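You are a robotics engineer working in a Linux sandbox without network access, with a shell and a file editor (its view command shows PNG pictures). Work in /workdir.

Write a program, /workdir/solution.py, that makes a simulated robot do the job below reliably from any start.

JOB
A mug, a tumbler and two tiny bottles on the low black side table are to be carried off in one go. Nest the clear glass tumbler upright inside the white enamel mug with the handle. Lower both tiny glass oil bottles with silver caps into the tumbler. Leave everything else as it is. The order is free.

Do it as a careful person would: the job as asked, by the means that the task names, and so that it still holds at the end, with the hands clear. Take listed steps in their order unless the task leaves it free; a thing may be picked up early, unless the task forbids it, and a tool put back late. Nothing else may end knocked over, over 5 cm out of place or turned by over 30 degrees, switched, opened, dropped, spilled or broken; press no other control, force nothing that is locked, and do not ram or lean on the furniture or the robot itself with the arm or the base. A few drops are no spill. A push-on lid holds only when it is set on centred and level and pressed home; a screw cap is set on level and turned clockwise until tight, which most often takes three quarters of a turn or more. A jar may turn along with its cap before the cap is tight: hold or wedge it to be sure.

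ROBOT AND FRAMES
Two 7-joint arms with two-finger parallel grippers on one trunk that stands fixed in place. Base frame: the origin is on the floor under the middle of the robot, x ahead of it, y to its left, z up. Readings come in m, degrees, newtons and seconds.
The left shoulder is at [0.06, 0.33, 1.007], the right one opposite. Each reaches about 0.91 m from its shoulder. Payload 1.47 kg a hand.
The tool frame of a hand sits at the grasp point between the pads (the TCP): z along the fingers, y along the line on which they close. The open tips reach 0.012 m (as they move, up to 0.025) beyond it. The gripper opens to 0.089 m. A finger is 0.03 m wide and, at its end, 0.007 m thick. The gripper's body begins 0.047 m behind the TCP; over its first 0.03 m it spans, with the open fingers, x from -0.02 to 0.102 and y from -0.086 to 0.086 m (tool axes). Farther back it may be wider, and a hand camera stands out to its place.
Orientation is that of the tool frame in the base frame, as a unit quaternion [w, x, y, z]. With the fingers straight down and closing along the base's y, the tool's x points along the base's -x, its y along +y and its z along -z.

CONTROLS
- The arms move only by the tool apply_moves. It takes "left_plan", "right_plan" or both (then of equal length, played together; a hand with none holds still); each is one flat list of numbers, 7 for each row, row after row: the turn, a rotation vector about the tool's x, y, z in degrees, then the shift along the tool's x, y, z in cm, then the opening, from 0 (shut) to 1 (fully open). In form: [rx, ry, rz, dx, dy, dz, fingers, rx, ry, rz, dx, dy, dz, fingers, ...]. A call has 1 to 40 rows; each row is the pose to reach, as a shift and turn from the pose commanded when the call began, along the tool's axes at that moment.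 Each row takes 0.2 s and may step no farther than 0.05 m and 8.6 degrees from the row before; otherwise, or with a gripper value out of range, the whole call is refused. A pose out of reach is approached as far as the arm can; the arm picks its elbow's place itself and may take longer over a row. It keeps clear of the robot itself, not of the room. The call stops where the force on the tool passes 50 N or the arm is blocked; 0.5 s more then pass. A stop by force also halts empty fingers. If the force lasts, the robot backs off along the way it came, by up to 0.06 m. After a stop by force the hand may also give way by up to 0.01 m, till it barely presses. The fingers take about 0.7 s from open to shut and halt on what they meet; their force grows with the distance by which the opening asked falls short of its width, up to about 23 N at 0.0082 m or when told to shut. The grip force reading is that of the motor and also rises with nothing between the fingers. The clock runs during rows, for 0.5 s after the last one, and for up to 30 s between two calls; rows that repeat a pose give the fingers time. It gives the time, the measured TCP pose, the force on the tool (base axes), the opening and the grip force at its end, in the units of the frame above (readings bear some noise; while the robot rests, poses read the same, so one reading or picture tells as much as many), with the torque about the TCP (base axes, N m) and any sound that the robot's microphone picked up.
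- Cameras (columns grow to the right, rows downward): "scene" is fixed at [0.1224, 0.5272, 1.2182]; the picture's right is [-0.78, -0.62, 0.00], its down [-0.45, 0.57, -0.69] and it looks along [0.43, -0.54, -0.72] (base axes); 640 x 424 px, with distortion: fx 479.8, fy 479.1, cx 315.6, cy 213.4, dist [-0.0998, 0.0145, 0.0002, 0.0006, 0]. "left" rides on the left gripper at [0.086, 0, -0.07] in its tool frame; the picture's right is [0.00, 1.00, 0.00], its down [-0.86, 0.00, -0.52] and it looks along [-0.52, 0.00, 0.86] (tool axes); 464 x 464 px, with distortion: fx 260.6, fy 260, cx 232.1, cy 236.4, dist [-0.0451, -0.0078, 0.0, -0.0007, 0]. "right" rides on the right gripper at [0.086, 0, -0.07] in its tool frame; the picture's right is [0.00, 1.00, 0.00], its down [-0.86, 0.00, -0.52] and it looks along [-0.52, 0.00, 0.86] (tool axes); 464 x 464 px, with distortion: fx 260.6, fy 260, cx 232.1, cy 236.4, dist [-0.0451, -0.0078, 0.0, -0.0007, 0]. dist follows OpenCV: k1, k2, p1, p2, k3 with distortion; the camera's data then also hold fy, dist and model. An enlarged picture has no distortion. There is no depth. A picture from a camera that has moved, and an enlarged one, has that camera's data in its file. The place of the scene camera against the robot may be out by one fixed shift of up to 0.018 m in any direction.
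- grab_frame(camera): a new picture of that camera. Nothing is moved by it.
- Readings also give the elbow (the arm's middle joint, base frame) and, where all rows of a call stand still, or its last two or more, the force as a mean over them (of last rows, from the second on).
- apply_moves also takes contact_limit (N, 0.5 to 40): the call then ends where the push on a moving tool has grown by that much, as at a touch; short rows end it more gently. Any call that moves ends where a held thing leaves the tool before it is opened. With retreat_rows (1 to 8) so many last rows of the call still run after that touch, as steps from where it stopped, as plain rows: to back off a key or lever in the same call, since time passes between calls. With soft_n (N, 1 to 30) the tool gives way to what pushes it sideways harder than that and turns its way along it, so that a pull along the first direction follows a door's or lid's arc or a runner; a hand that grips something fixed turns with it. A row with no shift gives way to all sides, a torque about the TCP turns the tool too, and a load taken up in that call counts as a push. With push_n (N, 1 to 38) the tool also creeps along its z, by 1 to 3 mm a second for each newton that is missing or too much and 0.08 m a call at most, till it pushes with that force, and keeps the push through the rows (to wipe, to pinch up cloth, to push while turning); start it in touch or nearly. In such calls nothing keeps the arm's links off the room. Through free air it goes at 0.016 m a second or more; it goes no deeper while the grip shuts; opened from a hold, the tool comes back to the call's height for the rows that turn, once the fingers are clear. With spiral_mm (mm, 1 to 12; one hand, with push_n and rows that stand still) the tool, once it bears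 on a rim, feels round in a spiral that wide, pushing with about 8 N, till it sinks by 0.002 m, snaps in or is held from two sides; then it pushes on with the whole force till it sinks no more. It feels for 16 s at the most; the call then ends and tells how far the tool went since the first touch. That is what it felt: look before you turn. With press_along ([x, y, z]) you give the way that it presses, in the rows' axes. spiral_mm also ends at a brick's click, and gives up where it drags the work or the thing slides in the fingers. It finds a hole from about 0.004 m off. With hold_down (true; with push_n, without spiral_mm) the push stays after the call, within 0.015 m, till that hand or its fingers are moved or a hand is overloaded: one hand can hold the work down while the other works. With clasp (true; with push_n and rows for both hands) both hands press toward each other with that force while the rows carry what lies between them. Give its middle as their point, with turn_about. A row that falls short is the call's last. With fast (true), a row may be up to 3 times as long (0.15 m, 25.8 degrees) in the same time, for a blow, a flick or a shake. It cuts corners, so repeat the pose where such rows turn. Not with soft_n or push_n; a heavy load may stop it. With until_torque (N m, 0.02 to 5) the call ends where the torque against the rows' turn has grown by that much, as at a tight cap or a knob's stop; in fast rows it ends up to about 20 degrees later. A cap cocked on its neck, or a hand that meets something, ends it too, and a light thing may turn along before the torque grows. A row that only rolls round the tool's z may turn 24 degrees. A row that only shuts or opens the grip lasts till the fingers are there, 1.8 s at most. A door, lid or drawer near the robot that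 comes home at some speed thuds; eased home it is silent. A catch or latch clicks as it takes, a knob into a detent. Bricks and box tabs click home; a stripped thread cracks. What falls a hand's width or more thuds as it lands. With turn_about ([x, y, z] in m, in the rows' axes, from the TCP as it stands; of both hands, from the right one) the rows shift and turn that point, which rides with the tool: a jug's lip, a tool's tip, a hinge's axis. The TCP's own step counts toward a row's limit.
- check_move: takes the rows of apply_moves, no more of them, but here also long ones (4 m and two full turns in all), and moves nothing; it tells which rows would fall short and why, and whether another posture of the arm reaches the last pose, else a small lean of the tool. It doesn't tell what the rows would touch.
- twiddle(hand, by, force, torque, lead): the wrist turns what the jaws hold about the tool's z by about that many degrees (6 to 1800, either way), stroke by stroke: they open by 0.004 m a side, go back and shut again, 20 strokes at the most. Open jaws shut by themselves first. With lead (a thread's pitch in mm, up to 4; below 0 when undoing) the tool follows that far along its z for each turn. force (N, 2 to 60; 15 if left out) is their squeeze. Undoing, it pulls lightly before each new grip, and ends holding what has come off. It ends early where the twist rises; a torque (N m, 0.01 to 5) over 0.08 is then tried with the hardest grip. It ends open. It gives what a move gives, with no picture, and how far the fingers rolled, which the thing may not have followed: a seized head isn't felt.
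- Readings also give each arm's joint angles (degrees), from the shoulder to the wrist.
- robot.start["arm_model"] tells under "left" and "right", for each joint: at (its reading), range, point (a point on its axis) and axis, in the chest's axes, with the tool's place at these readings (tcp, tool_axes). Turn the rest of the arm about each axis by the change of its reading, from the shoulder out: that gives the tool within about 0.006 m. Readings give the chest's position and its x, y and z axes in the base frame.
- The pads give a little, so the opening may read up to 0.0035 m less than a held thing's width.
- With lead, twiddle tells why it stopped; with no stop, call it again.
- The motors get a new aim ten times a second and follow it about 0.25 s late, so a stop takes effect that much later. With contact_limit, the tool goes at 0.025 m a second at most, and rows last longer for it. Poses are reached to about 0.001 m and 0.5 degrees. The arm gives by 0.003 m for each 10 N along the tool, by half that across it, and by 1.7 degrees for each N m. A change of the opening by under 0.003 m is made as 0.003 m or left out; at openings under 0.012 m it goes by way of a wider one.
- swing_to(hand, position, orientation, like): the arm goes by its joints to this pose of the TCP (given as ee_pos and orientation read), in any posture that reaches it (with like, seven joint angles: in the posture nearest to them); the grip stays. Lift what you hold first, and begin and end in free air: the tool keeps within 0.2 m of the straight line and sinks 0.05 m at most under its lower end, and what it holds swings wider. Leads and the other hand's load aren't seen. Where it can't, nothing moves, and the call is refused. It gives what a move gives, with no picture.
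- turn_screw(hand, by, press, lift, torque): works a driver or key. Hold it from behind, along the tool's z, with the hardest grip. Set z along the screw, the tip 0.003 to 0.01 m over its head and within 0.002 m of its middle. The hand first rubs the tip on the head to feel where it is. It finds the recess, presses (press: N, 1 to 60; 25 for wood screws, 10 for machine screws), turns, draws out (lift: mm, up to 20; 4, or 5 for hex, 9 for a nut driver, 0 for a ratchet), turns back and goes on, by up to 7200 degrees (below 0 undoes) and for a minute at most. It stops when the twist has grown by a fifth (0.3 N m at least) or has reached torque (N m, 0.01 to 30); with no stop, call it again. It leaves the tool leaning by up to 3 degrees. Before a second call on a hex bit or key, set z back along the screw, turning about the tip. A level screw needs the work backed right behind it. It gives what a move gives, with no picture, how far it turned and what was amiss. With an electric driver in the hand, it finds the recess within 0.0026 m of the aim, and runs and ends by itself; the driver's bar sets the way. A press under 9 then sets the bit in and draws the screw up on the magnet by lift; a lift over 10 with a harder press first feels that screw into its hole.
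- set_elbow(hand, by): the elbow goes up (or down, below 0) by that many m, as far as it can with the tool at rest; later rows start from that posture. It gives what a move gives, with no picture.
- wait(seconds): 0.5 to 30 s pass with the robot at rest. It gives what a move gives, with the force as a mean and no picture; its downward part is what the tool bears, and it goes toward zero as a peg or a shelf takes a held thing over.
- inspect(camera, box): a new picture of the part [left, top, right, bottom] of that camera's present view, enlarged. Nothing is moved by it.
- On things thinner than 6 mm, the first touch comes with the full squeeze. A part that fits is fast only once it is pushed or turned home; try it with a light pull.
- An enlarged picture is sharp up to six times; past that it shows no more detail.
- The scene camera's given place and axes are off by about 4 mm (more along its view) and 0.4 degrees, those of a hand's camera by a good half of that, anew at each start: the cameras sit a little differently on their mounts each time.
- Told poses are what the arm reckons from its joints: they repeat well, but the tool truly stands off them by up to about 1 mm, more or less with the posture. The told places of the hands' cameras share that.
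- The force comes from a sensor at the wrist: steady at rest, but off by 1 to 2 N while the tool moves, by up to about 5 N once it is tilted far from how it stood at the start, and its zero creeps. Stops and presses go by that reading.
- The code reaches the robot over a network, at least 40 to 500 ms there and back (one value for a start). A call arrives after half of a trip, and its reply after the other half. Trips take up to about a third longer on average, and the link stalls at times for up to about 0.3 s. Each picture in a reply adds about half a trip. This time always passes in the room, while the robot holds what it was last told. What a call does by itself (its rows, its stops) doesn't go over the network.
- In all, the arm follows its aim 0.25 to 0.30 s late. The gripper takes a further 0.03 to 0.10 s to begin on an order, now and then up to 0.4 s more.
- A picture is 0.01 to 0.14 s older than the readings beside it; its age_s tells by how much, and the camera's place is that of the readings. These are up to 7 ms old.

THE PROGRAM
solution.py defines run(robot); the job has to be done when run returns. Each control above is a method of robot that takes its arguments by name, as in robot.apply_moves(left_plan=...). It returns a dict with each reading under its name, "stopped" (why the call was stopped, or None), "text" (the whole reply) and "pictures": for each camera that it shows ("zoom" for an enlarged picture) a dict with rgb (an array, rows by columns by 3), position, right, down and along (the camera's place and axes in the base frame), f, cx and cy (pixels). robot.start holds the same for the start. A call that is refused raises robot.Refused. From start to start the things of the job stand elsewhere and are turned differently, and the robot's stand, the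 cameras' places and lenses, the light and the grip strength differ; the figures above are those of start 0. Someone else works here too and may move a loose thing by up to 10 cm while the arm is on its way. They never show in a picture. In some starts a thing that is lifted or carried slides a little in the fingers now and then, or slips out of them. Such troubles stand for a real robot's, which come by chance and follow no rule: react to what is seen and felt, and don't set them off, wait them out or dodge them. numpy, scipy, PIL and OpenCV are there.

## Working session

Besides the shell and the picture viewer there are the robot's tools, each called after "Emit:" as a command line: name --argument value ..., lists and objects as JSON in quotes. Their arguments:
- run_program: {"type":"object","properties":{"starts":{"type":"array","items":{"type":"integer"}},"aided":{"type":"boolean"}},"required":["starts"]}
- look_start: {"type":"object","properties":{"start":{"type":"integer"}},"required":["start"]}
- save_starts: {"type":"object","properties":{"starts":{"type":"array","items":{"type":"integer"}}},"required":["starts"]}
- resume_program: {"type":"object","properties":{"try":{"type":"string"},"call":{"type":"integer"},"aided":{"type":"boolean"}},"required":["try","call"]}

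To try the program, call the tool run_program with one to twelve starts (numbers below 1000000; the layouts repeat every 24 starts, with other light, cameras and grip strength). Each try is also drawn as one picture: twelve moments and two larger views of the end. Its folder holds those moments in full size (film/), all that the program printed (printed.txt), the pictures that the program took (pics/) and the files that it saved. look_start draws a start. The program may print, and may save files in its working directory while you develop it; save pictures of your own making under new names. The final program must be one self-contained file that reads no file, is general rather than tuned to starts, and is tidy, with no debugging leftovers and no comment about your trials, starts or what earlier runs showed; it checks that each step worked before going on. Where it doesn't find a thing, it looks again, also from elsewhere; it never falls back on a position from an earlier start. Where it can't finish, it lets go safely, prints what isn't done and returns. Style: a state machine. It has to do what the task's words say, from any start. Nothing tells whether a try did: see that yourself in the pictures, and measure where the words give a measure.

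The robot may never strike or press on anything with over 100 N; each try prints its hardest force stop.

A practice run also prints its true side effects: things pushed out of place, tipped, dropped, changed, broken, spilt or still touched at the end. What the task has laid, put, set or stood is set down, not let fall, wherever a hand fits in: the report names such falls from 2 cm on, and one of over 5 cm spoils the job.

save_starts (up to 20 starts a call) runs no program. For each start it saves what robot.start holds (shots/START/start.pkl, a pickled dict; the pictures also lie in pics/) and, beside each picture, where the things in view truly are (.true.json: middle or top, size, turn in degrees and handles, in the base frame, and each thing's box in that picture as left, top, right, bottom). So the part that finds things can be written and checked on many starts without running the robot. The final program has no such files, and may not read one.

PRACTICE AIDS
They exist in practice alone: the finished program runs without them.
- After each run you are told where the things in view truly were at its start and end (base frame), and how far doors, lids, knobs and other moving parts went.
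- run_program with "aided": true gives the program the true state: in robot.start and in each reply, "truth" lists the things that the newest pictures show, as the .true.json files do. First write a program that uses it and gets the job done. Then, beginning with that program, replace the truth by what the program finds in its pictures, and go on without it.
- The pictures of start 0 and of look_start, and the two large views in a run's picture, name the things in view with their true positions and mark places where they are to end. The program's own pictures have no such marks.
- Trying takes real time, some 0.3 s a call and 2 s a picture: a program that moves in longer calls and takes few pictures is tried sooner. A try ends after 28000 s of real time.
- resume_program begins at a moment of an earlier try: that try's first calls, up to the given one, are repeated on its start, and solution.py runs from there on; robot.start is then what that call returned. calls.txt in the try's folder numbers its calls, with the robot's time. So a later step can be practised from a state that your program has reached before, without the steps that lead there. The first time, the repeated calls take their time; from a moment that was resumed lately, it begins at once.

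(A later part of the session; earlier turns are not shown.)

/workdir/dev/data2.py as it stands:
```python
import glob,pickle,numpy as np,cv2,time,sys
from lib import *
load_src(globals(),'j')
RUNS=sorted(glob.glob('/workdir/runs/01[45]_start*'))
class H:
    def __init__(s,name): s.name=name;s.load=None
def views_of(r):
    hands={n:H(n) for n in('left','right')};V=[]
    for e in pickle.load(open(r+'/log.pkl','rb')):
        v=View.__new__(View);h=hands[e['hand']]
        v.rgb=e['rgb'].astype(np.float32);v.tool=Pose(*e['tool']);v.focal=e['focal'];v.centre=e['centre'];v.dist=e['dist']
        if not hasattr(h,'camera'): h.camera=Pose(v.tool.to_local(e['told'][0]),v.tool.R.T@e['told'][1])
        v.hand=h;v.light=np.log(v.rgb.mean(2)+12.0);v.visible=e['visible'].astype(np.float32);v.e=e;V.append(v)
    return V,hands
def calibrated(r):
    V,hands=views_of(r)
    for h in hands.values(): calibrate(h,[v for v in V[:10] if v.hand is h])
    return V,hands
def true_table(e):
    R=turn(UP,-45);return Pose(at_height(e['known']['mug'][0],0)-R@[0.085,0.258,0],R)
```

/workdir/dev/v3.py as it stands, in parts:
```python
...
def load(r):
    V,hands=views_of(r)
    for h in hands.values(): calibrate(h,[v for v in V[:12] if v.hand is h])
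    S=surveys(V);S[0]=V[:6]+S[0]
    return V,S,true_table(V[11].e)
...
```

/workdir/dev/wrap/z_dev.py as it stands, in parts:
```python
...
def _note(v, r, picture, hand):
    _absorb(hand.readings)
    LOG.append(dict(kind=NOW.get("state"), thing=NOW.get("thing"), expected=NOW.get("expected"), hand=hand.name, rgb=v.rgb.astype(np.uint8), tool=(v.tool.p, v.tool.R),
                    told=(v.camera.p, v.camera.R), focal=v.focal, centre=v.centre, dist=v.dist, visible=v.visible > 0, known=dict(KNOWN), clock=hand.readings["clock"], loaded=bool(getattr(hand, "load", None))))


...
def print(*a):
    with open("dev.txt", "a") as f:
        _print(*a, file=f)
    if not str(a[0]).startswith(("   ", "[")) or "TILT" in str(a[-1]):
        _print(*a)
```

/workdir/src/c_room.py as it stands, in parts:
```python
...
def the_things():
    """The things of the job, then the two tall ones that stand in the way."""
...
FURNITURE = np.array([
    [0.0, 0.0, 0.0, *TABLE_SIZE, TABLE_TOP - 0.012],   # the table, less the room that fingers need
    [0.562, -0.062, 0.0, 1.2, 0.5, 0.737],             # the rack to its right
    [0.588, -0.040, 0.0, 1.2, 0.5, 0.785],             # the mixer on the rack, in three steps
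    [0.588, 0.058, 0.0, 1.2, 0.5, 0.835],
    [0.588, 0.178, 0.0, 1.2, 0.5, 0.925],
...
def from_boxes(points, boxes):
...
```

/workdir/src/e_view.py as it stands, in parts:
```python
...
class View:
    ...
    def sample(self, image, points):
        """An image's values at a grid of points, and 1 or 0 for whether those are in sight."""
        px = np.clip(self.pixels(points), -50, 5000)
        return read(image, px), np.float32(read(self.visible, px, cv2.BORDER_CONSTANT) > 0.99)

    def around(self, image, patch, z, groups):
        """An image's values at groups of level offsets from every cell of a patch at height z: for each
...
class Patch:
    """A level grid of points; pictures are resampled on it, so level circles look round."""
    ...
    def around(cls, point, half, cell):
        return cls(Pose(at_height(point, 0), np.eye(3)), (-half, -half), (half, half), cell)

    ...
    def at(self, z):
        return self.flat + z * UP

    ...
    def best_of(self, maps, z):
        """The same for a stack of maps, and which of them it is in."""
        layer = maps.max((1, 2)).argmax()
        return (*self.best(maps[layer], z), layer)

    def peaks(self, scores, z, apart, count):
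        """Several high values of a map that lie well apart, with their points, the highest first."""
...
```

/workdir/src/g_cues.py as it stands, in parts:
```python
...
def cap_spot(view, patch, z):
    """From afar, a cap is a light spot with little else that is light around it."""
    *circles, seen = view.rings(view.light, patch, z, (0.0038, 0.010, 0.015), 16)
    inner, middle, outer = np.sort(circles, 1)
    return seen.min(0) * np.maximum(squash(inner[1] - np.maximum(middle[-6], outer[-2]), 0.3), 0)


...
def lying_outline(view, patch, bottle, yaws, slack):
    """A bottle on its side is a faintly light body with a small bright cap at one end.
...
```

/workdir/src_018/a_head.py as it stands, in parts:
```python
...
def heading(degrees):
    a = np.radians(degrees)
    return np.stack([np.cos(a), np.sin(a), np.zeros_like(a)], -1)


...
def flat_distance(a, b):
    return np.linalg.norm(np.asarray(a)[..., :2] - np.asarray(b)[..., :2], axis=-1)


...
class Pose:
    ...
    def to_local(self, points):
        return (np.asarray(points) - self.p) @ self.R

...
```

Emit:
run_program --starts '[120,121,126,128,135,137]' --aided true

```text
start 120: the program ran to its end; ended at 560 s after 405 calls; force stops 0; side effects: none; picture: runs/019_start120/film.png
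truly, at the start (base frame, m): tumbler middle [0.535, 0.117, 0.496], turned 36.0 degrees; enamel mug middle [0.456, 0.294, 0.49], turned 135.0 degrees; small oil bottle middle [0.682, -0.117, 0.461], turned -135.0 degrees; small oil bottle middle [0.665, -0.078, 0.47], turned -135.0 degrees; mixer channel one mute key middle [0.74, -0.212, 0.793], slid to -0.0 (shut 0.0, open 0.002); mixer channel one fader middle [0.711, -0.24, 0.786], slid to 0.045 (shut 0.0, open 0.06); mixer channel one pan knob middle [0.759, -0.193, 0.81], turned to -0.0 degrees (shut -135.0, open 135.0); mixer channel one bass knob middle [0.782, -0.17, 0.82], turned to -0.0 degrees (shut -135.0, open 135.0); mixer channel one mid knob middle [0.805, -0.146, 0.83], turned to -0.0 degrees (shut -135.0, open 135.0); wire head massager middle [0.726, -0.04, 0.585], turned -135.0 degrees; mixer channel one treble knob middle [0.829, -0.123, 0.841], turned to -0.0 degrees (shut -135.0, open 135.0); mixer channel one cue knob middle [0.852, -0.1, 0.851], turned to -135.0 degrees (shut -135.0, open 135.0); mixer channel one gain knob middle [0.875, -0.077, 0.861], turned to -0.0 degrees (shut -135.0, open 135.0); hand cream tube middle [0.543, -0.018, 0.553], turned -75.0 degrees; oil bottle cap middle [0.665, -0.078, 0.495], turned -135.0 degrees; oil bottle cap middle [0.682, -0.117, 0.475], turned -135.0 degrees
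truly, at the end (base frame, m): tumbler middle [0.468, 0.283, 0.518], turned 38.0 degrees; enamel mug middle [0.456, 0.292, 0.49], turned 141.0 degrees; small oil bottle middle [0.481, 0.293, 0.495], turned -77.0 degrees; small oil bottle middle [0.452, 0.273, 0.504], turned -64.0 degrees; floor lamp middle [0.276, 0.474, 0.904], turned -45.0 degrees; oil bottle cap middle [0.452, 0.273, 0.529], turned -64.0 degrees
truly, parts that move: mixer channel one mute key slides from 0 (shut) to 2 (open) mm: -0 at the start, -0 to -0 on the way, -0 at the end; mixer channel one fader slides from 0 (shut) to 60 (open) mm: 45 at the start, 45 to 45 on the way, 45 at the end; mixer channel one pan knob turns from -135 (shut) to 135 (open) degrees: -0 at the start, -0 to -0 on the way, -0 at the end; mixer channel one bass knob turns from -135 (shut) to 135 (open) degrees: -0 at the start, -0 to -0 on the way, -0 at the end; mixer channel one mid knob turns from -135 (shut) to 135 (open) degrees: -0 at the start, -0 to -0 on the way, -0 at the end; mixer channel one treble knob turns from -135 (shut) to 135 (open) degrees: -0 at the start, -0 to -0 on the way, -0 at the end; mixer channel one cue knob turns from -135 (shut) to 135 (open) degrees: -135 at the start, -135 to -135 on the way, -135 at the end; mixer channel one gain knob turns from -135 (shut) to 135 (open) degrees: -0 at the start, -0 to -0 on the way, -0 at the end
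grip: the tall bottle slipped out of the fingers
carry: the short bottle slipped out of the fingers (forced)
grip: the short bottle slipped out of the fingers
The tumbler is nested in the mug and both bottles are in the tumbler.

start 121: the program ran to its end; ended at 430 s after 262 calls; force stops 0; side effects: none; picture: runs/019_start121/film.png
truly, at the start (base frame, m): tumbler middle [0.397, 0.197, 0.496], turned 56.0 degrees; enamel mug middle [0.421, 0.47, 0.49], turned 135.0 degrees; small oil bottle middle [0.647, 0.06, 0.461], turned -135.0 degrees; small oil bottle middle [0.629, 0.099, 0.47], turned -135.0 degrees; mixer channel one fader middle [0.676, -0.064, 0.786], slid to 0.045 (shut 0.0, open 0.06); mixer channel one mute key middle [0.705, -0.035, 0.793], slid to -0.0 (shut 0.0, open 0.002); mixer channel one pan knob middle [0.723, -0.016, 0.81], turned to -0.0 degrees (shut -135.0, open 135.0); mixer channel two fader middle [0.695, -0.083, 0.786], slid to 0.045 (shut 0.0, open 0.06); mixer channel one bass knob middle [0.747, 0.007, 0.82], turned to -0.0 degrees (shut -135.0, open 135.0); mixer channel two mute key middle [0.724, -0.054, 0.793], slid to -0.0 (shut 0.0, open 0.002); mixer channel two pan knob middle [0.743, -0.036, 0.81], turned to -0.0 degrees (shut -135.0, open 135.0); mixer channel one mid knob middle [0.77, 0.03, 0.83], turned to -0.0 degrees (shut -135.0, open 135.0); mixer channel three fader middle [0.684, -0.133, 0.773], slid to -0.0 (shut 0.0, open 0.06); mixer channel three bass knob middle [0.785, -0.032, 0.82], turned to -0.0 degrees (shut -135.0, open 135.0); mixer channel four fader middle [0.704, -0.152, 0.773], slid to -0.0 (shut 0.0, open 0.06); wire head massager middle [0.691, 0.137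, 0.585], turned -135.0 degrees
truly, at the end (base frame, m): tumbler middle [0.432, 0.461, 0.518], turned 56.0 degrees; enamel mug middle [0.421, 0.472, 0.49], turned 133.0 degrees; small oil bottle middle [0.436, 0.478, 0.495], turned -28.0 degrees; small oil bottle middle [0.428, 0.444, 0.504], turned -137.0 degrees; floor lamp middle [0.24, 0.651, 0.904], turned -45.0 degrees; oil bottle cap middle [0.428, 0.444, 0.529], turned -137.0 degrees
truly, parts that move: mixer channel one fader slides from 0 (shut) to 60 (open) mm: 45 at the start, 45 to 45 on the way, 45 at the end; mixer channel one mute key slides from 0 (shut) to 2 (open) mm: -0 at the start, -0 to -0 on the way, -0 at the end; mixer channel one pan knob turns from -135 (shut) to 135 (open) degrees: -0 at the start, -0 to -0 on the way, -0 at the end; mixer channel two fader slides from 0 (shut) to 60 (open) mm: 45 at the start, 45 to 45 on the way, 45 at the end; mixer channel one bass knob turns from -135 (shut) to 135 (open) degrees: -0 at the start, -0 to -0 on the way, -0 at the end; mixer channel two mute key slides from 0 (shut) to 2 (open) mm: -0 at the start, -0 to -0 on the way, -0 at the end; mixer channel two pan knob turns from -135 (shut) to 135 (open) degrees: -0 at the start, -0 to -0 on the way, -0 at the end; mixer channel one mid knob turns from -135 (shut) to 135 (open) degrees: -0 at the start, -0 to -0 on the way, -0 at the end
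carry: the tall bottle slipped out of the fingers (forced)
carry: the short bottle slipped out of the fingers (forced)
The tumbler is nested in the mug and both bottles are in the tumbler.

start 126: the program ran to its end; ended at 474 s after 348 calls; force stops 0; side effects: none; picture: runs/019_start126/film.png
truly, at the start (base frame, m): tumbler middle [0.323, 0.255, 0.496], turned 117.0 degrees; enamel mug middle [0.385, 0.506, 0.49], turned 135.0 degrees; small oil bottle middle [0.612, 0.095, 0.461], turned -135.0 degrees; small oil bottle middle [0.594, 0.134, 0.47], turned -135.0 degrees; mixer channel three fader middle [0.649, -0.098, 0.773], slid to -0.0 (shut 0.0, open 0.06); floor lamp middle [0.205, 0.686, 0.904], turned -45.0 degrees; mixer channel four fader middle [0.668, -0.117, 0.773], slid to -0.0 (shut 0.0, open 0.06); mixer channel five fader middle [0.688, -0.137, 0.773], slid to -0.0 (shut 0.0, open 0.06); mixer channel six fader middle [0.707, -0.156, 0.773], slid to -0.0 (shut 0.0, open 0.06); wire head massager middle [0.655, 0.172, 0.585], turned -135.0 degrees; mixer channel seven fader middle [0.727, -0.175, 0.773], slid to -0.0 (shut 0.0, open 0.06); hand cream tube middle [0.472, 0.194, 0.553], turned -75.0 degrees; memory stick middle [0.334, 0.375, 0.454], turned -25.0 degrees; cable marker middle [0.318, 0.354, 0.452], turned -115.0 degrees; oil bottle cap middle [0.594, 0.134, 0.495], turned -135.0 degrees; bag of cashews middle [0.564, 0.526, 0.503]
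truly, at the end (base frame, m): tumbler middle [0.394, 0.493, 0.518], turned 110.0 degrees; enamel mug middle [0.383, 0.503, 0.49], turned 136.0 degrees; small oil bottle middle [0.402, 0.478, 0.495], turned -137.0 degrees; small oil bottle middle [0.388, 0.51, 0.504], turned -77.0 degrees; floor lamp middle [0.205, 0.686, 0.904], turned -45.0 degrees; phone handset middle [0.623, 0.39, 0.586], turned -47.0 degrees; hand cream tube middle [0.472, 0.194, 0.553], turned -75.0 degrees
truly, parts that move: mixer channel three fader slides from 0 (shut) to 60 (open) mm: -0 at the start, -0 to -0 on the way, -0 at the end; mixer channel four fader slides from 0 (shut) to 60 (open) mm: -0 at the start, -0 to -0 on the way, -0 at the end; mixer channel five fader slides from 0 (shut) to 60 (open) mm: -0 at the start, -0 to -0 on the way, -0 at the end; mixer channel six fader slides from 0 (shut) to 60 (open) mm: -0 at the start, -0 to -0 on the way, -0 at the end; mixer channel seven fader slides from 0 (shut) to 60 (open) mm: -0 at the start, -0 to -0 on the way, -0 at the end; mixer channel one bass knob turns from -135 (shut) to 135 (open) degrees: -0 at the start, -0 to -0 on the way, -0 at the end; mixer channel one mid knob turns from -135 (shut) to 135 (open) degrees: -0 at the start, -0 to -0 on the way, -0 at the end; mixer channel one fader slides from 0 (shut) to 60 (open) mm: 45 at the start, 45 to 45 on the way, 45 at the end
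carry: the tall bottle slipped out of the fingers (forced)
grip: the short bottle slipped out of the fingers (forced)
The tumbler is nested in the mug and both bottles are in the tumbler.

start 128: the program ran to its end; ended at 673 s after 442 calls; force stops 0; side effects: none; picture: runs/019_start128/film.png
truly, at the start (base frame, m): tumbler middle [0.53, 0.212, 0.496], turned -31.0 degrees; enamel mug middle [0.491, 0.4, 0.49], turned 135.0 degrees; small oil bottle middle [0.718, -0.011, 0.461], turned -135.0 degrees; small oil bottle middle [0.7, 0.028, 0.47], turned -135.0 degrees; mixer channel one fader middle [0.747, -0.134, 0.786], slid to 0.045 (shut 0.0, open 0.06); mixer channel one mute key middle [0.775, -0.106, 0.793], slid to -0.0 (shut 0.0, open 0.002); mixer channel two fader middle [0.766, -0.154, 0.786], slid to 0.045 (shut 0.0, open 0.06); mixer channel one pan knob middle [0.794, -0.087, 0.81], turned to -0.0 degrees (shut -135.0, open 135.0); mixer channel two mute key middle [0.795, -0.125, 0.793], slid to -0.0 (shut 0.0, open 0.002); mixer channel three fader middle [0.755, -0.204, 0.773], slid to -0.0 (shut 0.0, open 0.06); mixer channel one bass knob middle [0.817, -0.064, 0.82], turned to -0.0 degrees (shut -135.0, open 135.0); mixer channel two pan knob middle [0.813, -0.106, 0.81], turned to -0.0 degrees (shut -135.0, open 135.0); mixer channel three mute key middle [0.814, -0.145, 0.793], slid to -0.0 (shut 0.0, open 0.002); mixer channel two bass knob middle [0.837, -0.083, 0.82], turned to -0.0 degrees (shut -135.0, open 135.0); mixer channel one mid knob middle [0.841, -0.04, 0.83], turned to -0.0 degrees (shut -135.0, open 135.0); mixer channel four fader middle [0.775, -0.223, 0.773], slid to -0.0 (shut 0.0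, open 0.06)
truly, at the end (base frame, m): tumbler middle [0.502, 0.388, 0.518], turned -16.0 degrees; enamel mug middle [0.491, 0.398, 0.49], turned 139.0 degrees; small oil bottle middle [0.5, 0.368, 0.495], turned -96.0 degrees; small oil bottle middle [0.512, 0.391, 0.495], turned -138.0 degrees; floor lamp middle [0.311, 0.58, 0.904], turned -45.0 degrees
truly, parts that move: mixer channel one fader slides from 0 (shut) to 60 (open) mm: 45 at the start, 45 to 45 on the way, 45 at the end; mixer channel one mute key slides from 0 (shut) to 2 (open) mm: -0 at the start, -0 to -0 on the way, -0 at the end; mixer channel two fader slides from 0 (shut) to 60 (open) mm: 45 at the start, 45 to 45 on the way, 45 at the end; mixer channel one pan knob turns from -135 (shut) to 135 (open) degrees: -0 at the start, -0 to -0 on the way, -0 at the end; mixer channel two mute key slides from 0 (shut) to 2 (open) mm: -0 at the start, -0 to -0 on the way, -0 at the end; mixer channel three fader slides from 0 (shut) to 60 (open) mm: -0 at the start, -0 to -0 on the way, -0 at the end; mixer channel one bass knob turns from -135 (shut) to 135 (open) degrees: -0 at the start, -0 to -0 on the way, -0 at the end; mixer channel two pan knob turns from -135 (shut) to 135 (open) degrees: -0 at the start, -0 to -0 on the way, -0 at the end
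carry: the tall bottle slipped out of the fingers (forced)
carry: the short bottle slipped out of the fingers (forced)
approach: the tall bottle is not where it was
check: the tall bottle is not seen in the tumbler
The tumbler is nested in the mug and both bottles are in the tumbler.

start 135: the program ran to its end; ended at 987 s after 624 calls; force stops 0; side effects: none; picture: runs/019_start135/film.png
truly, at the start (base frame, m): tumbler middle [0.262, 0.181, 0.496], turned -139.0 degrees; enamel mug middle [0.35, 0.4, 0.49], turned 135.0 degrees; small oil bottle middle [0.576, -0.011, 0.461], turned -135.0 degrees; small oil bottle middle [0.559, 0.028, 0.47], turned -135.0 degrees; wire head massager middle [0.62, 0.066, 0.585], turned -135.0 degrees; mixer channel one mute key middle [0.634, -0.106, 0.793], slid to -0.0 (shut 0.0, open 0.002); mixer channel one fader middle [0.605, -0.134, 0.786], slid to 0.045 (shut 0.0, open 0.06); mixer channel one pan knob middle [0.653, -0.087, 0.81], turned to -0.0 degrees (shut -135.0, open 135.0); mixer channel one bass knob middle [0.676, -0.064, 0.82], turned to -0.0 degrees (shut -135.0, open 135.0); hand cream tube middle [0.437, 0.088, 0.553], turned -75.0 degrees; mixer channel two mute key middle [0.653, -0.125, 0.793], slid to -0.0 (shut 0.0, open 0.002); mixer channel two fader middle [0.625, -0.154, 0.786], slid to 0.045 (shut 0.0, open 0.06); mixer channel one mid knob middle [0.699, -0.04, 0.83], turned to -0.0 degrees (shut -135.0, open 135.0); floor lamp middle [0.17, 0.58, 0.904], turned -45.0 degrees; mixer channel two pan knob middle [0.672, -0.106, 0.81], turned to -0.0 degrees (shut -135.0, open 135.0); mixer channel two bass knob middle [0.695, -0.083, 0.82], turned to -0.0 degrees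 (shut -135.0, open 135.0)
truly, at the end (base frame, m): tumbler middle [0.361, 0.387, 0.518], turned -119.0 degrees; enamel mug middle [0.35, 0.397, 0.49], turned 138.0 degrees; small oil bottle middle [0.361, 0.376, 0.496], turned 3.0 degrees; small oil bottle middle [0.361, 0.405, 0.504], turned -84.0 degrees; floor lamp middle [0.17, 0.58, 0.904], turned -45.0 degrees; wall calendar middle [0.628, 0.481, 1.22], its own corners [[0.431, 0.68, 0.777], [0.827, 0.284, 0.777], [0.826, 0.283, 1.662], [0.43, 0.679, 1.662]], 3% lying open; phone handset middle [0.587, 0.284, 0.586], turned -47.0 degrees; oil bottle cap middle [0.361, 0.405, 0.529], turned -84.0 degrees
truly, parts that move: mixer channel one mute key slides from 0 (shut) to 2 (open) mm: -0 at the start, -0 to -0 on the way, -0 at the end; mixer channel one fader slides from 0 (shut) to 60 (open) mm: 45 at the start, 45 to 45 on the way, 45 at the end; mixer channel one pan knob turns from -135 (shut) to 135 (open) degrees: -0 at the start, -0 to -0 on the way, -0 at the end; mixer channel one bass knob turns from -135 (shut) to 135 (open) degrees: -0 at the start, -0 to -0 on the way, -0 at the end; mixer channel two mute key slides from 0 (shut) to 2 (open) mm: -0 at the start, -0 to -0 on the way, -0 at the end; mixer channel two fader slides from 0 (shut) to 60 (open) mm: 45 at the start, 45 to 45 on the way, 45 at the end; mixer channel one mid knob turns from -135 (shut) to 135 (open) degrees: -0 at the start, -0 to -0 on the way, -0 at the end; mixer channel two pan knob turns from -135 (shut) to 135 (open) degrees: -0 at the start, -0 to -0 on the way, -0 at the end
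approach: the tumbler is not where it was
grip: the tall bottle slipped out of the fingers (forced)
grip: the short bottle slipped out of the fingers (forced)
grip: the short bottle slipped out of the fingers
check: the short bottle is not seen in the tumbler
check: the short bottle is not seen in the tumbler
check: the short bottle is not seen in the tumbler
check: the short bottle is not seen in the tumbler
check: the short bottle is not seen in the tumbler
check: the short bottle is not seen in the tumbler
check: the short bottle is not seen in the tumbler
check: the short bottle is not seen in the tumbler
check: the short bottle is not seen in the tumbler
check: the short bottle is not seen in the tumbler
Not done: lowering the short bottle into the tumbler

start 137: the program ran to its end; ended at 1033 s after 624 calls; force stops 0; side effects: none; picture: runs/019_start137/film.png
truly, at the start (base frame, m): tumbler middle [0.428, 0.3, 0.496], turned -32.0 degrees; enamel mug middle [0.385, 0.506, 0.49], turned 135.0 degrees; small oil bottle middle [0.612, 0.096, 0.461], turned -135.0 degrees; small oil bottle middle [0.594, 0.134, 0.47], turned -135.0 degrees; mixer channel one fader middle [0.641, -0.028, 0.786], slid to 0.045 (shut 0.0, open 0.06); mixer channel one mute key middle [0.669, 0.001, 0.793], slid to -0.0 (shut 0.0, open 0.002); floor lamp middle [0.205, 0.686, 0.904], turned -45.0 degrees; mixer channel one pan knob middle [0.688, 0.019, 0.81], turned to -0.0 degrees (shut -135.0, open 135.0); mixer channel two fader middle [0.66, -0.048, 0.786], slid to 0.045 (shut 0.0, open 0.06); mixer channel two mute key middle [0.689, -0.019, 0.793], slid to -0.0 (shut 0.0, open 0.002); mixer channel one bass knob middle [0.711, 0.042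, 0.82], turned to -0.0 degrees (shut -135.0, open 135.0); mixer channel two pan knob middle [0.707, 0.0, 0.81], turned to -0.0 degrees (shut -135.0, open 135.0); mixer channel three fader middle [0.649, -0.098, 0.773], slid to -0.0 (shut 0.0, open 0.06); mixer channel three mute key middle [0.708, -0.038, 0.793], slid to -0.0 (shut 0.0, open 0.002); mixer channel one mid knob middle [0.734, 0.066, 0.83], turned to -0.0 degrees (shut -135.0, open 135.0); mixer channel two bass knob middle [0.731, 0.023, 0.82], turned to -0.0 degrees (shut -135.0, open 135.0)
truly, at the end (base frame, m): tumbler middle [0.396, 0.496, 0.518], turned -19.0 degrees; enamel mug middle [0.386, 0.506, 0.49], turned 136.0 degrees; small oil bottle middle [0.406, 0.507, 0.496], turned 5.0 degrees; small oil bottle middle [0.4, 0.481, 0.504], turned -125.0 degrees; floor lamp middle [0.205, 0.686, 0.904], turned -45.0 degrees; phone handset middle [0.622, 0.39, 0.586], turned -47.0 degrees; oil bottle cap middle [0.4, 0.481, 0.529], turned -125.0 degrees; hand cream tube middle [0.472, 0.194, 0.553], turned -75.0 degrees
truly, parts that move: mixer channel one fader slides from 0 (shut) to 60 (open) mm: 45 at the start, 45 to 45 on the way, 45 at the end; mixer channel one mute key slides from 0 (shut) to 2 (open) mm: -0 at the start, -0 to -0 on the way, -0 at the end; mixer channel one pan knob turns from -135 (shut) to 135 (open) degrees: -0 at the start, -0 to -0 on the way, -0 at the end; mixer channel two fader slides from 0 (shut) to 60 (open) mm: 45 at the start, 45 to 45 on the way, 45 at the end; mixer channel two mute key slides from 0 (shut) to 2 (open) mm: -0 at the start, -0 to -0 on the way, -0 at the end; mixer channel one bass knob turns from -135 (shut) to 135 (open) degrees: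 -0 at the start, -0 to -0 on the way, -0 at the end; mixer channel two pan knob turns from -135 (shut) to 135 (open) degrees: -0 at the start, -0 to -0 on the way, -0 at the end; mixer channel three fader slides from 0 (shut) to 60 (open) mm: -0 at the start, -0 to -0 on the way, -0 at the end
grip: the tall bottle slipped out of the fingers (forced)
carry: the short bottle slipped out of the fingers (forced)
choose: no hand can take the short bottle to where it belongs
approach: the short bottle is not where it was
check: the short bottle is not seen in the tumbler
check: the short bottle is not seen in the tumbler
choose: no hand can take the short bottle to where it belongs
check: the short bottle is not seen in the tumbler
check: the short bottle is not seen in the tumbler
check: the short bottle is not seen in the tumbler
choose: no hand can take the short bottle to where it belongs
check: the short bottle is not seen in the tumbler
check: the short bottle is not seen in the tumbler
check: the short bottle is not seen in the tumbler
Not done: lowering the short bottle into the tumbler
```

```bash
cd /workdir/runs; for s in 120 128 135 137; do echo == $s; grep -v -E "creep|confirm True (mug|tumbler)" 019_start$s/dev.txt | sed -E 's/mug \[[^]]*\] tumbler \[[^]]*\] //; s/tube .*//' | sed -n '4,42p' | cut -c1-170; done
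```

```text
== 120
   let go tumbler [0.0836 0.2601 0.4719] true [0.0837 0.2584 0.472 ]
[219] plan tall bottle stand right 0.0061 85 55 [ 12  78   0 114 -25 -65  -6]
   confirm True tall bottle [-2  0  0]
   let go tall bottle [0.2006 0.1309 0.4501] true [0.1997 0.1326 0.45  ]
   confirm True tall bottle [-1 -1  0]
[262] plan tall bottle lower left 0.012 -45 0 [ 30  40   0 126   0  13 -60]
   confirm True tall bottle [ 0 -1  0]
grip: the tall bottle slipped out of the fingers
   survey tall bottle [1 0 0] short bottle [0 1 0] 
   into tall bottle [1 0 0] short bottle [0 1 0] []
[332] plan tall bottle lower left 0.012 15 0 [ 28  41   0 124   0  15  -2]
   confirm True tall bottle [2 0 0]
   let go tall bottle [0.0792 0.2429 0.4835] true [0.0795 0.24   0.484 ]
   into tall bottle [-1  2 -2] short bottle [0 1 0] []
[378] plan short bottle stand right 0.0131 50 45 [ 24  70   0 117  18 -52   3]
   confirm True short bottle [0 0 0]
   forced drop short bottle (np.float64(0.024), np.str_('carry')) [0.451 0.066 0.504]
carry: the short bottle slipped out of the fingers (forced)
   survey tall bottle [-2  0 -2] short bottle [0 1 0] 
   into tall bottle [-1  2 -2] short bottle [0 1 0] []
[451] plan short bottle lower left 0.012 60 0 [ 35  44   0 124   0  12  50]
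   confirm True short bottle [1 1 0]
grip: the short bottle slipped out of the fingers
   survey tall bottle [-2  1 -2] short bottle [0 0 0] 
   into tall bottle [-2  1 -2] short bottle [0 0 0] []
[516] plan short bottle lower left 0.012 60 0 [ 35  44   0 123   0  13  50]
   confirm True short bottle [1 2 0]
   let go short bottle [0.0872 0.277  0.4939] true [0.0859 0.2747 0.491 ]
   into tall bottle [-2  1 -2] short bottle [ 0  0 -2] []
The tumbler is nested in the mug and both bottles are in the tumbler.
== 128
   let go tumbler [0.0816 0.258  0.4718] true [0.0825 0.2581 0.472 ]
[242] plan tall bottle stand right 0.0033 80 45 [ 22  71   0 105 -14 -41   1]
   confirm True tall bottle [0 1 0]
   let go tall bottle [0.1999 0.0797 0.45  ] true [0.1999 0.0799 0.45  ]
   confirm True tall bottle [0 0 0]
[287] plan tall bottle lower left 0.012 -45 0 [ 22  38   0 133   0   9 -68]
   confirm True tall bottle [-1  1  0]
   forced drop tall bottle (np.float64(0.016), np.str_('carry')) [0.458 0.208 0.639]
carry: the tall bottle slipped out of the fingers (forced)
   survey tall bottle [-9  2  5] tilt 90 yaw -106.0 LYING 165 short bottle [-3  1  0] 
   into tall bottle [-9  2  5] tilt 90 yaw -106.0 LYING 165 short bottle [-3  1  0] []
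[361] plan short bottle stand right 0.0107 55 45 [ 65  84 -43 105  -9 -35  68]
   confirm True short bottle [0 0 0]
   let go short bottle [0.2244 0.1056 0.4502] true [0.2247 0.1061 0.45  ]
   confirm True short bottle [0 0 0]
[410] plan short bottle lower left 0.012 45 0 [ 19  43   0 126   0  11  19]
   confirm True short bottle [ 0 -1  0]
   forced drop short bottle (np.float64(0.016), np.str_('carry')) [0.513 0.207 0.622]
carry: the short bottle slipped out of the fingers (forced)
   survey tall bottle [-9  2  5] tilt 90 yaw -106.0 LYING 165 short bottle [-1  0  0] 
   into tall bottle [-9  2  5] tilt 90 yaw -106.0 LYING 165 short bottle [-1  0  0] []
[487] plan short bottle lower left 0.012 -75 0 [  14   45    0  121    0   14 -106]
   confirm True short bottle [-1  0  0]
   let go short bottle [0.0946 0.2466 0.4934] true [0.0939 0.2468 0.493 ]
   into tall bottle [-9  2  5] tilt 90 yaw -106.0 LYING 165 short bottle [ 0  1 -2] []
[529] plan tall bottle lower left 0.011 30 0 [ 17  41   0 142   0  -3   1]
   confirm False tall bottle [-9  2  5] tilt 90 yaw -106.0 LYING 120
approach: the tall bottle is not where it was
   survey tall bottle None short bottle [ 1  1 -2] 
   into tall bottle None short bottle [ 0  1 -2] ['tall bottle']
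check: the tall bottle is not seen in the tumbler
   survey tall bottle [-11   2   5] tilt 90 yaw -106.0 LYING 165 short bottle [ 3  1 -2] 
   into tall bottle [-11   2   5] tilt 90 yaw -106.0 LYING 165 short bottle [ 0  1 -2] []
[632] plan tall bottle lower left 0.011 30 0 [ 17  41   0 142   0  -3   2]
   confirm True tall bottle [-8  4  5] tilt 90 yaw -106.0 LYING 160
   let go tall bottle [0.0828 0.2574 0.5149] true [0.0889 0.2518 0.51  ]
   into tall bottle [-13 -21   3] tilt 90 yaw -138.0 LYING 160 short bottle [-8 41 -2] []
The tumbler is nested in the mug and both bottles are in the tumbler.
== 135
   confirm False tumbler [-60  11   0]
approach: the tumbler is not where it was
   survey tall bottle [-2  0  0] short bottle [-1  0  0] 
[89] plan tumbler seat left 0.012 -55 0 [ 29  27   0 153   0   0 -71]
   let go tumbler [0.0816 0.2579 0.4731] true [0.0814 0.2569 0.472 ]
[178] plan tall bottle stand right 0.0055 85 45 [ 40  68   0 126   0 -59   0]
   confirm True tall bottle [0 0 0]
   let go tall bottle [0.1752 0.1815 0.45  ] true [0.1748 0.1806 0.45  ]
   confirm True tall bottle [0 1 0]
[224] plan tall bottle lower left 0.012 0 0 [ 12  32   0 153   0  -5 -33]
   confirm True tall bottle [0 0 0]
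   forced drop tall bottle (np.float64(0.016), np.str_('grip')) [0.377 0.264 0.572]
grip: the tall bottle slipped out of the fingers (forced)
   survey tall bottle [0 1 0] short bottle [0 1 0] 
   into tall bottle [0 1 0] short bottle [0 1 0] []
[293] plan tall bottle lower left 0.012 -75 0 [  12   31    0  154    0   -6 -108]
   confirm True tall bottle [0 0 0]
   let go tall bottle [0.0703 0.2704 0.4838] true [0.0694 0.2704 0.484 ]
   into tall bottle [-1  2 -2] short bottle [0 1 0] []
[333] plan short bottle stand right 0.0143 50 45 [ 50  70   0 121  39 -53  10]
   confirm True short bottle [0 0 0]
   forced drop short bottle (np.float64(0.024), np.str_('grip')) [ 0.564 -0.012  0.504]
grip: the short bottle slipped out of the fingers (forced)
   survey tall bottle [-1  2 -2] short bottle [0 1 0] 
   into tall bottle [-1  2 -2] short bottle [0 1 0] []
[408] plan short bottle stand right 0.0161 55 35 [ 45  61   0 128  30 -42   7]
   confirm True short bottle [0 0 0]
   let go short bottle [0.4498 0.0551 0.4497] true [0.4498 0.0554 0.45  ]
   confirm True short bottle [0 0 0]
[448] plan short bottle lower left 0.012 30 0 [ 47  50   0 108   0  22  32]
   confirm True short bottle [0 0 0]
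grip: the short bottle slipped out of the fingers
   survey tall bottle [-1  0 -2] short bottle [-3 -4  4] tilt 90 yaw -9.0 LYING -105 
   into tall bottle [-1  2 -2] short bottle [-3 -4  4] tilt 90 yaw -9.0 LYING -105 []
[524] plan short bottle lower left 0.011 -60 0 [ 48  53   0 106   0  21 -57]
   confirm True short bottle [-1 -1  4] tilt 90 yaw -9.0 LYING -100
   let go short bottle [0.0912 0.2489 0.5138] true [0.092  0.2477 0.507 ]
   into tall bottle [-1  2 -2] short bottle [ 0  0 35] tilt 90 yaw 3.0 LYING -100 ['short bottle']
check: the short bottle is not seen in the tumbler
== 137
   let go tumbler [0.0836 0.2589 0.4718] true [0.0829 0.2588 0.472 ]
[146] plan tall bottle stand right 0.0063 80 45 [ 45  69   0 112  10 -46   0]
   confirm True tall bottle [0 1 0]
   let go tall bottle [0.4496 0.055  0.45  ] true [0.4499 0.0545 0.45  ]
   confirm True tall bottle [0 1 0]
[186] plan tall bottle lower left 0.012 -60 0 [ 29  45   0 115   0  20 -76]
   confirm True tall bottle [0 0 0]
   forced drop tall bottle (np.float64(0.016), np.str_('grip')) [0.509 0.086 0.628]
grip: the tall bottle slipped out of the fingers (forced)
   survey tall bottle [ 0 -1  0] short bottle [-2  0  0] 
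   into tall bottle [ 0 -1  0] short bottle [-2  0  0] []
[256] plan tall bottle lower left 0.012 105 0 [ 35  43   0 119   0  18  95]
   confirm True tall bottle [0 0 0]
   let go tall bottle [0.0976 0.2503 0.4835] true [0.0971 0.2503 0.484 ]
   into tall bottle [-2  2 -2] short bottle [-2  0  0] []
[312] plan short bottle stand left 0.0102 55 55 [ 59  82   0  94  72 -54  -5]
   confirm True short bottle [-1 -1  0]
   let go short bottle [0.4751 0.0795 0.45  ] true [0.4747 0.0806 0.45  ]
   confirm True short bottle [0 0 0]
[347] plan short bottle lower left 0.012 135 0 [ 27  52   0 105   0  23 117]
   confirm True short bottle [1 0 0]
   forced drop short bottle (np.float64(0.016), np.str_('carry')) [0.5   0.374 0.621]
carry: the short bottle slipped out of the fingers (forced)
   survey tall bottle [-2  1 -2] short bottle [-174  160    3] tilt 90 yaw -70.0 
   into tall bottle [-1  0 -2] short bottle [-174  160    3] tilt 90 yaw -70.0 []
choose: no hand can take the short bottle to where it belongs
   survey tall bottle [-1  2 -2] short bottle [6 3 3] tilt 90 yaw -70.0 LYING 15 
   into tall bottle [-1  0 -2] short bottle [6 3 3] tilt 90 yaw -70.0 LYING 15 []
[472] plan short bottle stand left 0.0033 60 30 [  7  59   0 147  13 -56  12]
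   confirm False short bottle [6 3 3] tilt 90 yaw -70.0 LYING 120
approach: the short bottle is not where it was
   survey tall bottle [ 0  0 -2] short bottle [5 5 3] tilt 90 yaw -70.0 LYING 15 
   into tall bottle [-2  1 -2] short bottle [5 5 3] tilt 90 yaw -70.0 LYING 15 []
[531] plan short bottle stand left 0.0041 53 32 [ 11  60   0 148  28 -55   1]
   confirm True short bottle [2 2 3] tilt 90 yaw -70.0 LYING 24
   let go short bottle [0.1994 0.1816 0.4498] true [0.1989 0.1796 0.447 ]
   confirm True short bottle [2 2 1] tilt 90 yaw -59.0 LYING 36
[570] plan short bottle lower left 0.0096 81 0 [ -5  41   0 143   0  -4  31]
   confirm True short bottle [-1  1  1] tilt 90 yaw -59.0 LYING 32
```

```bash
cd /workdir/dev; cat > v9.py <<'E'
from v3 import *
tiles=[]
for r in sorted(glob.glob('/workdir/runs/019*')):
    V,S,T=load(r)
    C=[v for i,v in enumerate(V) if v.e['kind']=='check' and V[i-1].e['kind']=='check' and V[i-2].e['kind']=='check']
    for v in C[:1]+C[1:][-2:]:
        tum=v.e['known']['tumbler'][0];P=Patch.around(tum,0.045,0.0004)
        im=np.dstack([v.sample(v.rgb[...,c],P.at(tum[2]+0.035))[0] for c in range(3)]).astype(np.uint8).copy()
        cv2.putText(im,r[-3:],(3,15),0,0.5,(255,255,0),1);tiles.append(im)
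tiles+=[tiles[0]*0]*(-len(tiles)%6)
cv2.imwrite('t.png',np.vstack([np.hstack(tiles[i:i+6]) for i in range(0,len(tiles),6)])[...,::-1])
E
python3 v9.py
```

```text
(no output)
```

View /workdir/dev/t.png

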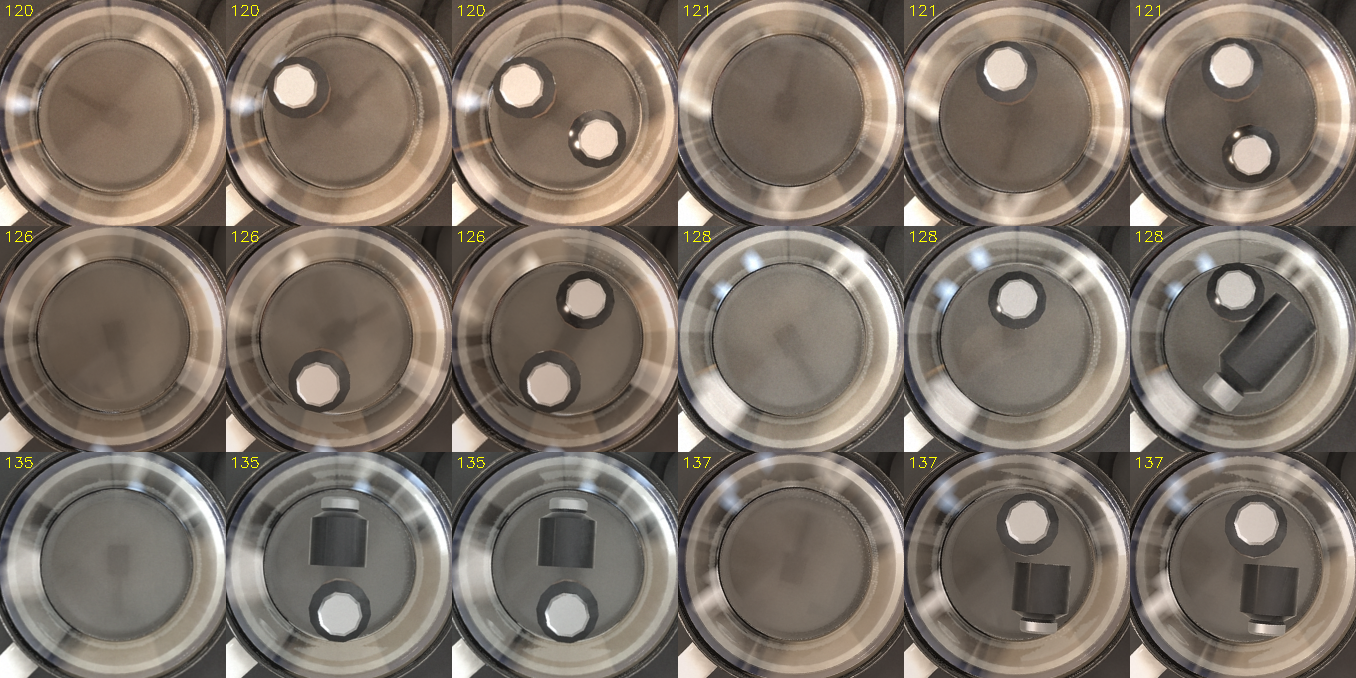

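```bash
cd /workdir/dev; cat > v10.py <<'E'
from v3 import *
tiles=[]
things={t.name:t for t in the_things()}
CASES=[]
for r in sorted(glob.glob('/workdir/runs/019*')):
    V,S,T=load(r)
    for v in V:
        n=v.e['thing']
        if n and 'bottle' in n and v.e['kind'] in('approach','stand') and v.e['known'][n][1]>45 and flat_distance(v.e['expected'],v.e['known'][n][0])<0.03:
            P=Patch.around(v.e['expected'],0.045,0.0004)
            im=np.clip(1.5*np.dstack([v.sample(v.rgb[...,c],P.at(0.462))[0] for c in range(3)]),0,255).astype(np.uint8).copy()
            p=Patch.around(v.e['expected'],0.013,0.0004);yaws=np.arange(0,360,4)
            s,f,l=p.best_of(lying_outline(v,p,things[n],yaws,0.0012),0.45)
            a=(f-v.e['expected'])[:2]/0.0004+112;d=heading(yaws[l])[:2]*things[n].length/2/0.0004
            cv2.arrowedLine(im,tuple((a-d).astype(int).tolist()),tuple((a+d).astype(int).tolist()),(255,0,0),1)
            cv2.putText(im,f"{r[-3:]} {s:.2f}",(3,15),0,0.5,(255,255,0),1);tiles.append(im)
tiles+=[tiles[0]*0]*(-len(tiles)%4)
cv2.imwrite('t.png',cv2.resize(np.vstack([np.hstack(tiles[i:i+4]) for i in range(0,len(tiles),4)])[...,::-1],None,fx=1.4,fy=1.4))
E
python3 v10.py; cat > v11.py <<'E'
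from v3 import *
B=the_things()[2:4]
def job(r):
    V,S,T=load(r);out=[]
    patch=Patch(T,(0,0),(0.55,0.33),0.002);fine=Patch(T,(0,0),(0.55,0.33),0.00125);yaws=np.arange(0,360,15)
    for k,views in enumerate(S[:8]):
        kn=views[-1].e['known'];mug=kn['mug'][0];t=time.time()
        if not any(kn[b.name][1]>45 or kn[b.name][0][2]>0.46 for b in B): continue
        free=lambda p,d:(flat_distance(p.flat,mug)>d)&(from_boxes(T.to_local(p.at(0.45)),FURNITURE[1:])>0.005)
        for b in B:
            s=f"{r[-3:]} {k} {b.name[:5]} {T.to_local(kn[b.name][0]).round(3)} t{kn[b.name][1]} stand"
            m=sum(cap_spot(v,fine,0.45+b.length) for v in views)*free(fine,0.054)
            for sc,f in fine.peaks(m,0.45,0.03,2): s+=f" {sc:.2f} {T.to_local(f)[:2].round(2)}"
            m=sum(lying_outline(v,patch,b,yaws,0.003) for v in views[-6:])*free(patch,0.054);s+=" lie"
            for sc,f in patch.peaks(m.max(0),0.45,0.03,2): s+=f" {sc:.2f} {T.to_local(f)[:2].round(2)}"
            out.append(s)
    return out
with Pool(2) as p:
    for o in p.map(job,sorted(glob.glob('/workdir/runs/019*'))): print('\n'.join(o))
E
python3 v11.py
```

```text
120 2 tall  [0.081 0.239 0.484] t0 stand 2.14 [0.24 0.09] 0.73 [0.01 0.25] lie 1.25 [0.53 0.24] 0.84 [0.53 0.28]
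120 2 short [0.227 0.091 0.45 ] t0 stand 3.68 [0.23 0.09] 0.72 [0.01 0.25] lie 1.02 [0.46 0.19] 0.76 [0.18 0.32]
120 3 tall  [0.081 0.239 0.484] t0 stand 1.36 [0.24 0.09] 0.52 [0.01 0.25] lie 0.70 [0.52 0.22] 0.57 [0.48 0.23]
120 3 short [0.232 0.088 0.45 ] t0 stand 4.29 [0.23 0.09] 0.53 [0.   0.25] lie 0.84 [0.46 0.19] 0.72 [0.53 0.21]
121 2 tall  [0.094 0.245 0.484] t0 stand 1.79 [0.32 0.03] 0.78 [0.01 0.26] lie 0.99 [0.13 0.13] 0.97 [0.45 0.25]
121 2 short [0.318 0.022 0.45 ] t0 stand 2.30 [0.31 0.02] 0.74 [0.01 0.26] lie 1.12 [0.46 0.19] 0.98 [0.12 0.13]
126 2 tall  [0.068 0.264 0.484] t0 stand 2.15 [0.47 0.08] 1.43 [0.01 0.26] lie 0.97 [0.48 0.15] 0.91 [0.51 0.16]
126 2 short [0.476 0.08  0.45 ] t0 stand 2.69 [0.48 0.08] 1.39 [0.   0.26] lie 1.36 [0.47 0.08] 1.01 [0.53 0.19]
128 1 tall  [0.144 0.084 0.445] t90 stand 1.32 [0.51 0.12] 0.68 [0.01 0.25] lie 1.26 [0.13 0.08] 0.90 [0.13 0.13]
128 1 short [0.52  0.128 0.45 ] t0 stand 2.29 [0.52 0.13] 0.99 [0.12 0.08] lie 1.17 [0.13 0.08] 1.05 [0.52 0.12]
128 2 tall  [0.144 0.084 0.445] t90 stand 2.02 [0.24 0.14] 1.10 [0.01 0.25] lie 1.26 [0.13 0.08] 1.20 [0.13 0.13]
128 2 short [0.226 0.142 0.45 ] t0 stand 4.32 [0.23 0.14] 1.28 [0.12 0.08] lie 1.36 [0.13 0.07] 1.04 [0.14 0.14]
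128 3 tall  [0.144 0.084 0.445] t90 stand 0.60 [0.12 0.09] 0.45 [0.02 0.25] lie 1.10 [0.14 0.08] 0.56 [0.52 0.16]
128 3 short [0.097 0.246 0.484] t0 stand 1.11 [0.12 0.07] 0.50 [0.09 0.31] lie 1.08 [0.13 0.08] 0.60 [0.08 0.32]
128 4 tall  [0.144 0.084 0.445] t90 stand 0.69 [0.01 0.25] 0.63 [0.13 0.08] lie 1.29 [0.13 0.08] 0.74 [0.47 0.22]
128 4 short [0.097 0.246 0.484] t0 stand 1.04 [0.12 0.08] 0.68 [0.01 0.25] lie 1.14 [0.13 0.08] 0.91 [0.14 0.14]
135 3 tall  [0.072 0.271 0.484] t0 stand 1.32 [0.51 0.11] 0.51 [0.02 0.25] lie 0.74 [0.47 0.24] 0.73 [0.52 0.25]
135 3 short [0.51  0.116 0.45 ] t0 stand 1.95 [0.51 0.12] 0.47 [0.52 0.2 ] lie 0.96 [0.5  0.25] 0.91 [0.51 0.11]
135 4 tall  [0.072 0.271 0.484] t0 stand 0.68 [0.01 0.26] 0.51 [0.44 0.05] lie 0.92 [0.53 0.2 ] 0.60 [0.47 0.21]
135 4 short [0.452 0.045 0.446] t90 stand 1.35 [0.45 0.05] 0.67 [0.   0.25] lie 1.92 [0.45 0.04] 0.80 [0.54 0.23]
135 5 tall  [0.073 0.269 0.484] t0 stand 0.69 [0.01 0.25] 0.31 [0.51 0.26] lie 0.74 [0.47 0.21] 0.68 [0.53 0.24]
135 5 short [0.094 0.249 0.479] t90 stand 0.68 [0.01 0.25] 0.55 [0.03 0.28] lie 0.63 [0.48 0.25] 0.61 [0.52 0.22]
135 6 tall  [0.073 0.269 0.484] t0 stand 1.09 [0.02 0.26] 0.24 [0.15 0.1 ] lie 1.24 [0.53 0.31] 0.79 [0.45 0.25]
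135 6 short [0.094 0.249 0.479] t90 stand 0.73 [0.01 0.25] 0.28 [0.16 0.16] lie 0.81 [0.5  0.25] 0.75 [0.11 0.13]
135 7 tall  [0.073 0.269 0.484] t0 stand 0.42 [0.02 0.25] 0.29 [0.47 0.22] lie 0.83 [0.48 0.23] 0.75 [0.45 0.21]
135 7 short [0.094 0.249 0.479] t90 stand 0.49 [0.04 0.3 ] 0.47 [0.01 0.25] lie 0.80 [0.45 0.19] 0.72 [0.26 0.33]
137 2 tall  [0.099 0.25  0.484] t0 stand 1.36 [0.02 0.26] 0.51 [0.25 0.26] lie 1.03 [0.23 0.29] 0.89 [0.26 0.3 ]
137 2 short [0.242 0.272 0.447] t90 stand 1.36 [0.01 0.26] 0.74 [0.24 0.27] lie 3.59 [0.24 0.28] 1.21 [0.53 0.19]
137 3 tall  [0.099 0.25  0.484] t0 stand 0.57 [0.01 0.27] 0.45 [0.24 0.26] lie 0.82 [0.23 0.29] 0.70 [0.28 0.26]
137 3 short [0.242 0.272 0.447] t90 stand 1.20 [0.24 0.27] 0.37 [0.52 0.23] lie 2.08 [0.24 0.28] 0.95 [0.28 0.25]
137 4 tall  [0.099 0.25  0.484] t0 stand 0.71 [0.01 0.26] 0.44 [0.25 0.25] lie 0.79 [0.44 0.24] 0.74 [0.48 0.26]
137 4 short [0.242 0.272 0.447] t90 stand 0.89 [0.24 0.27] 0.75 [0.   0.26] lie 2.54 [0.24 0.28] 1.11 [0.53 0.19]
137 5 tall  [0.097 0.251 0.484] t0 stand 0.70 [0.01 0.26] 0.35 [0.18 0.11] lie 0.91 [0.53 0.22] 0.79 [0.45 0.25]
137 5 short [0.083 0.274 0.484] t90 stand 0.78 [0.   0.26] 0.38 [0.52 0.2 ] lie 0.99 [0.53 0.21] 0.97 [0.49 0.16]
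137 6 tall  [0.097 0.251 0.484] t0 stand 1.35 [0.02 0.26] 0.52 [0.5  0.22] lie 1.07 [0.48 0.15] 0.82 [0.53 0.3 ]
137 6 short [0.083 0.274 0.484] t90 stand 1.34 [0.01 0.26] 0.67 [0.53 0.2 ] lie 1.09 [0.54 0.23] 0.97 [0.53 0.19]
137 7 tall  [0.097 0.251 0.484] t0 stand 0.59 [0.51 0.22] 0.54 [0.01 0.27] lie 0.67 [0.52 0.25] 0.59 [0.29 0.27]
137 7 short [0.083 0.274 0.484] t90 stand 0.59 [0.52 0.23] 0.32 [0.33 0.11] lie 0.71 [0.52 0.22] 0.60 [0.08 0.31]
```

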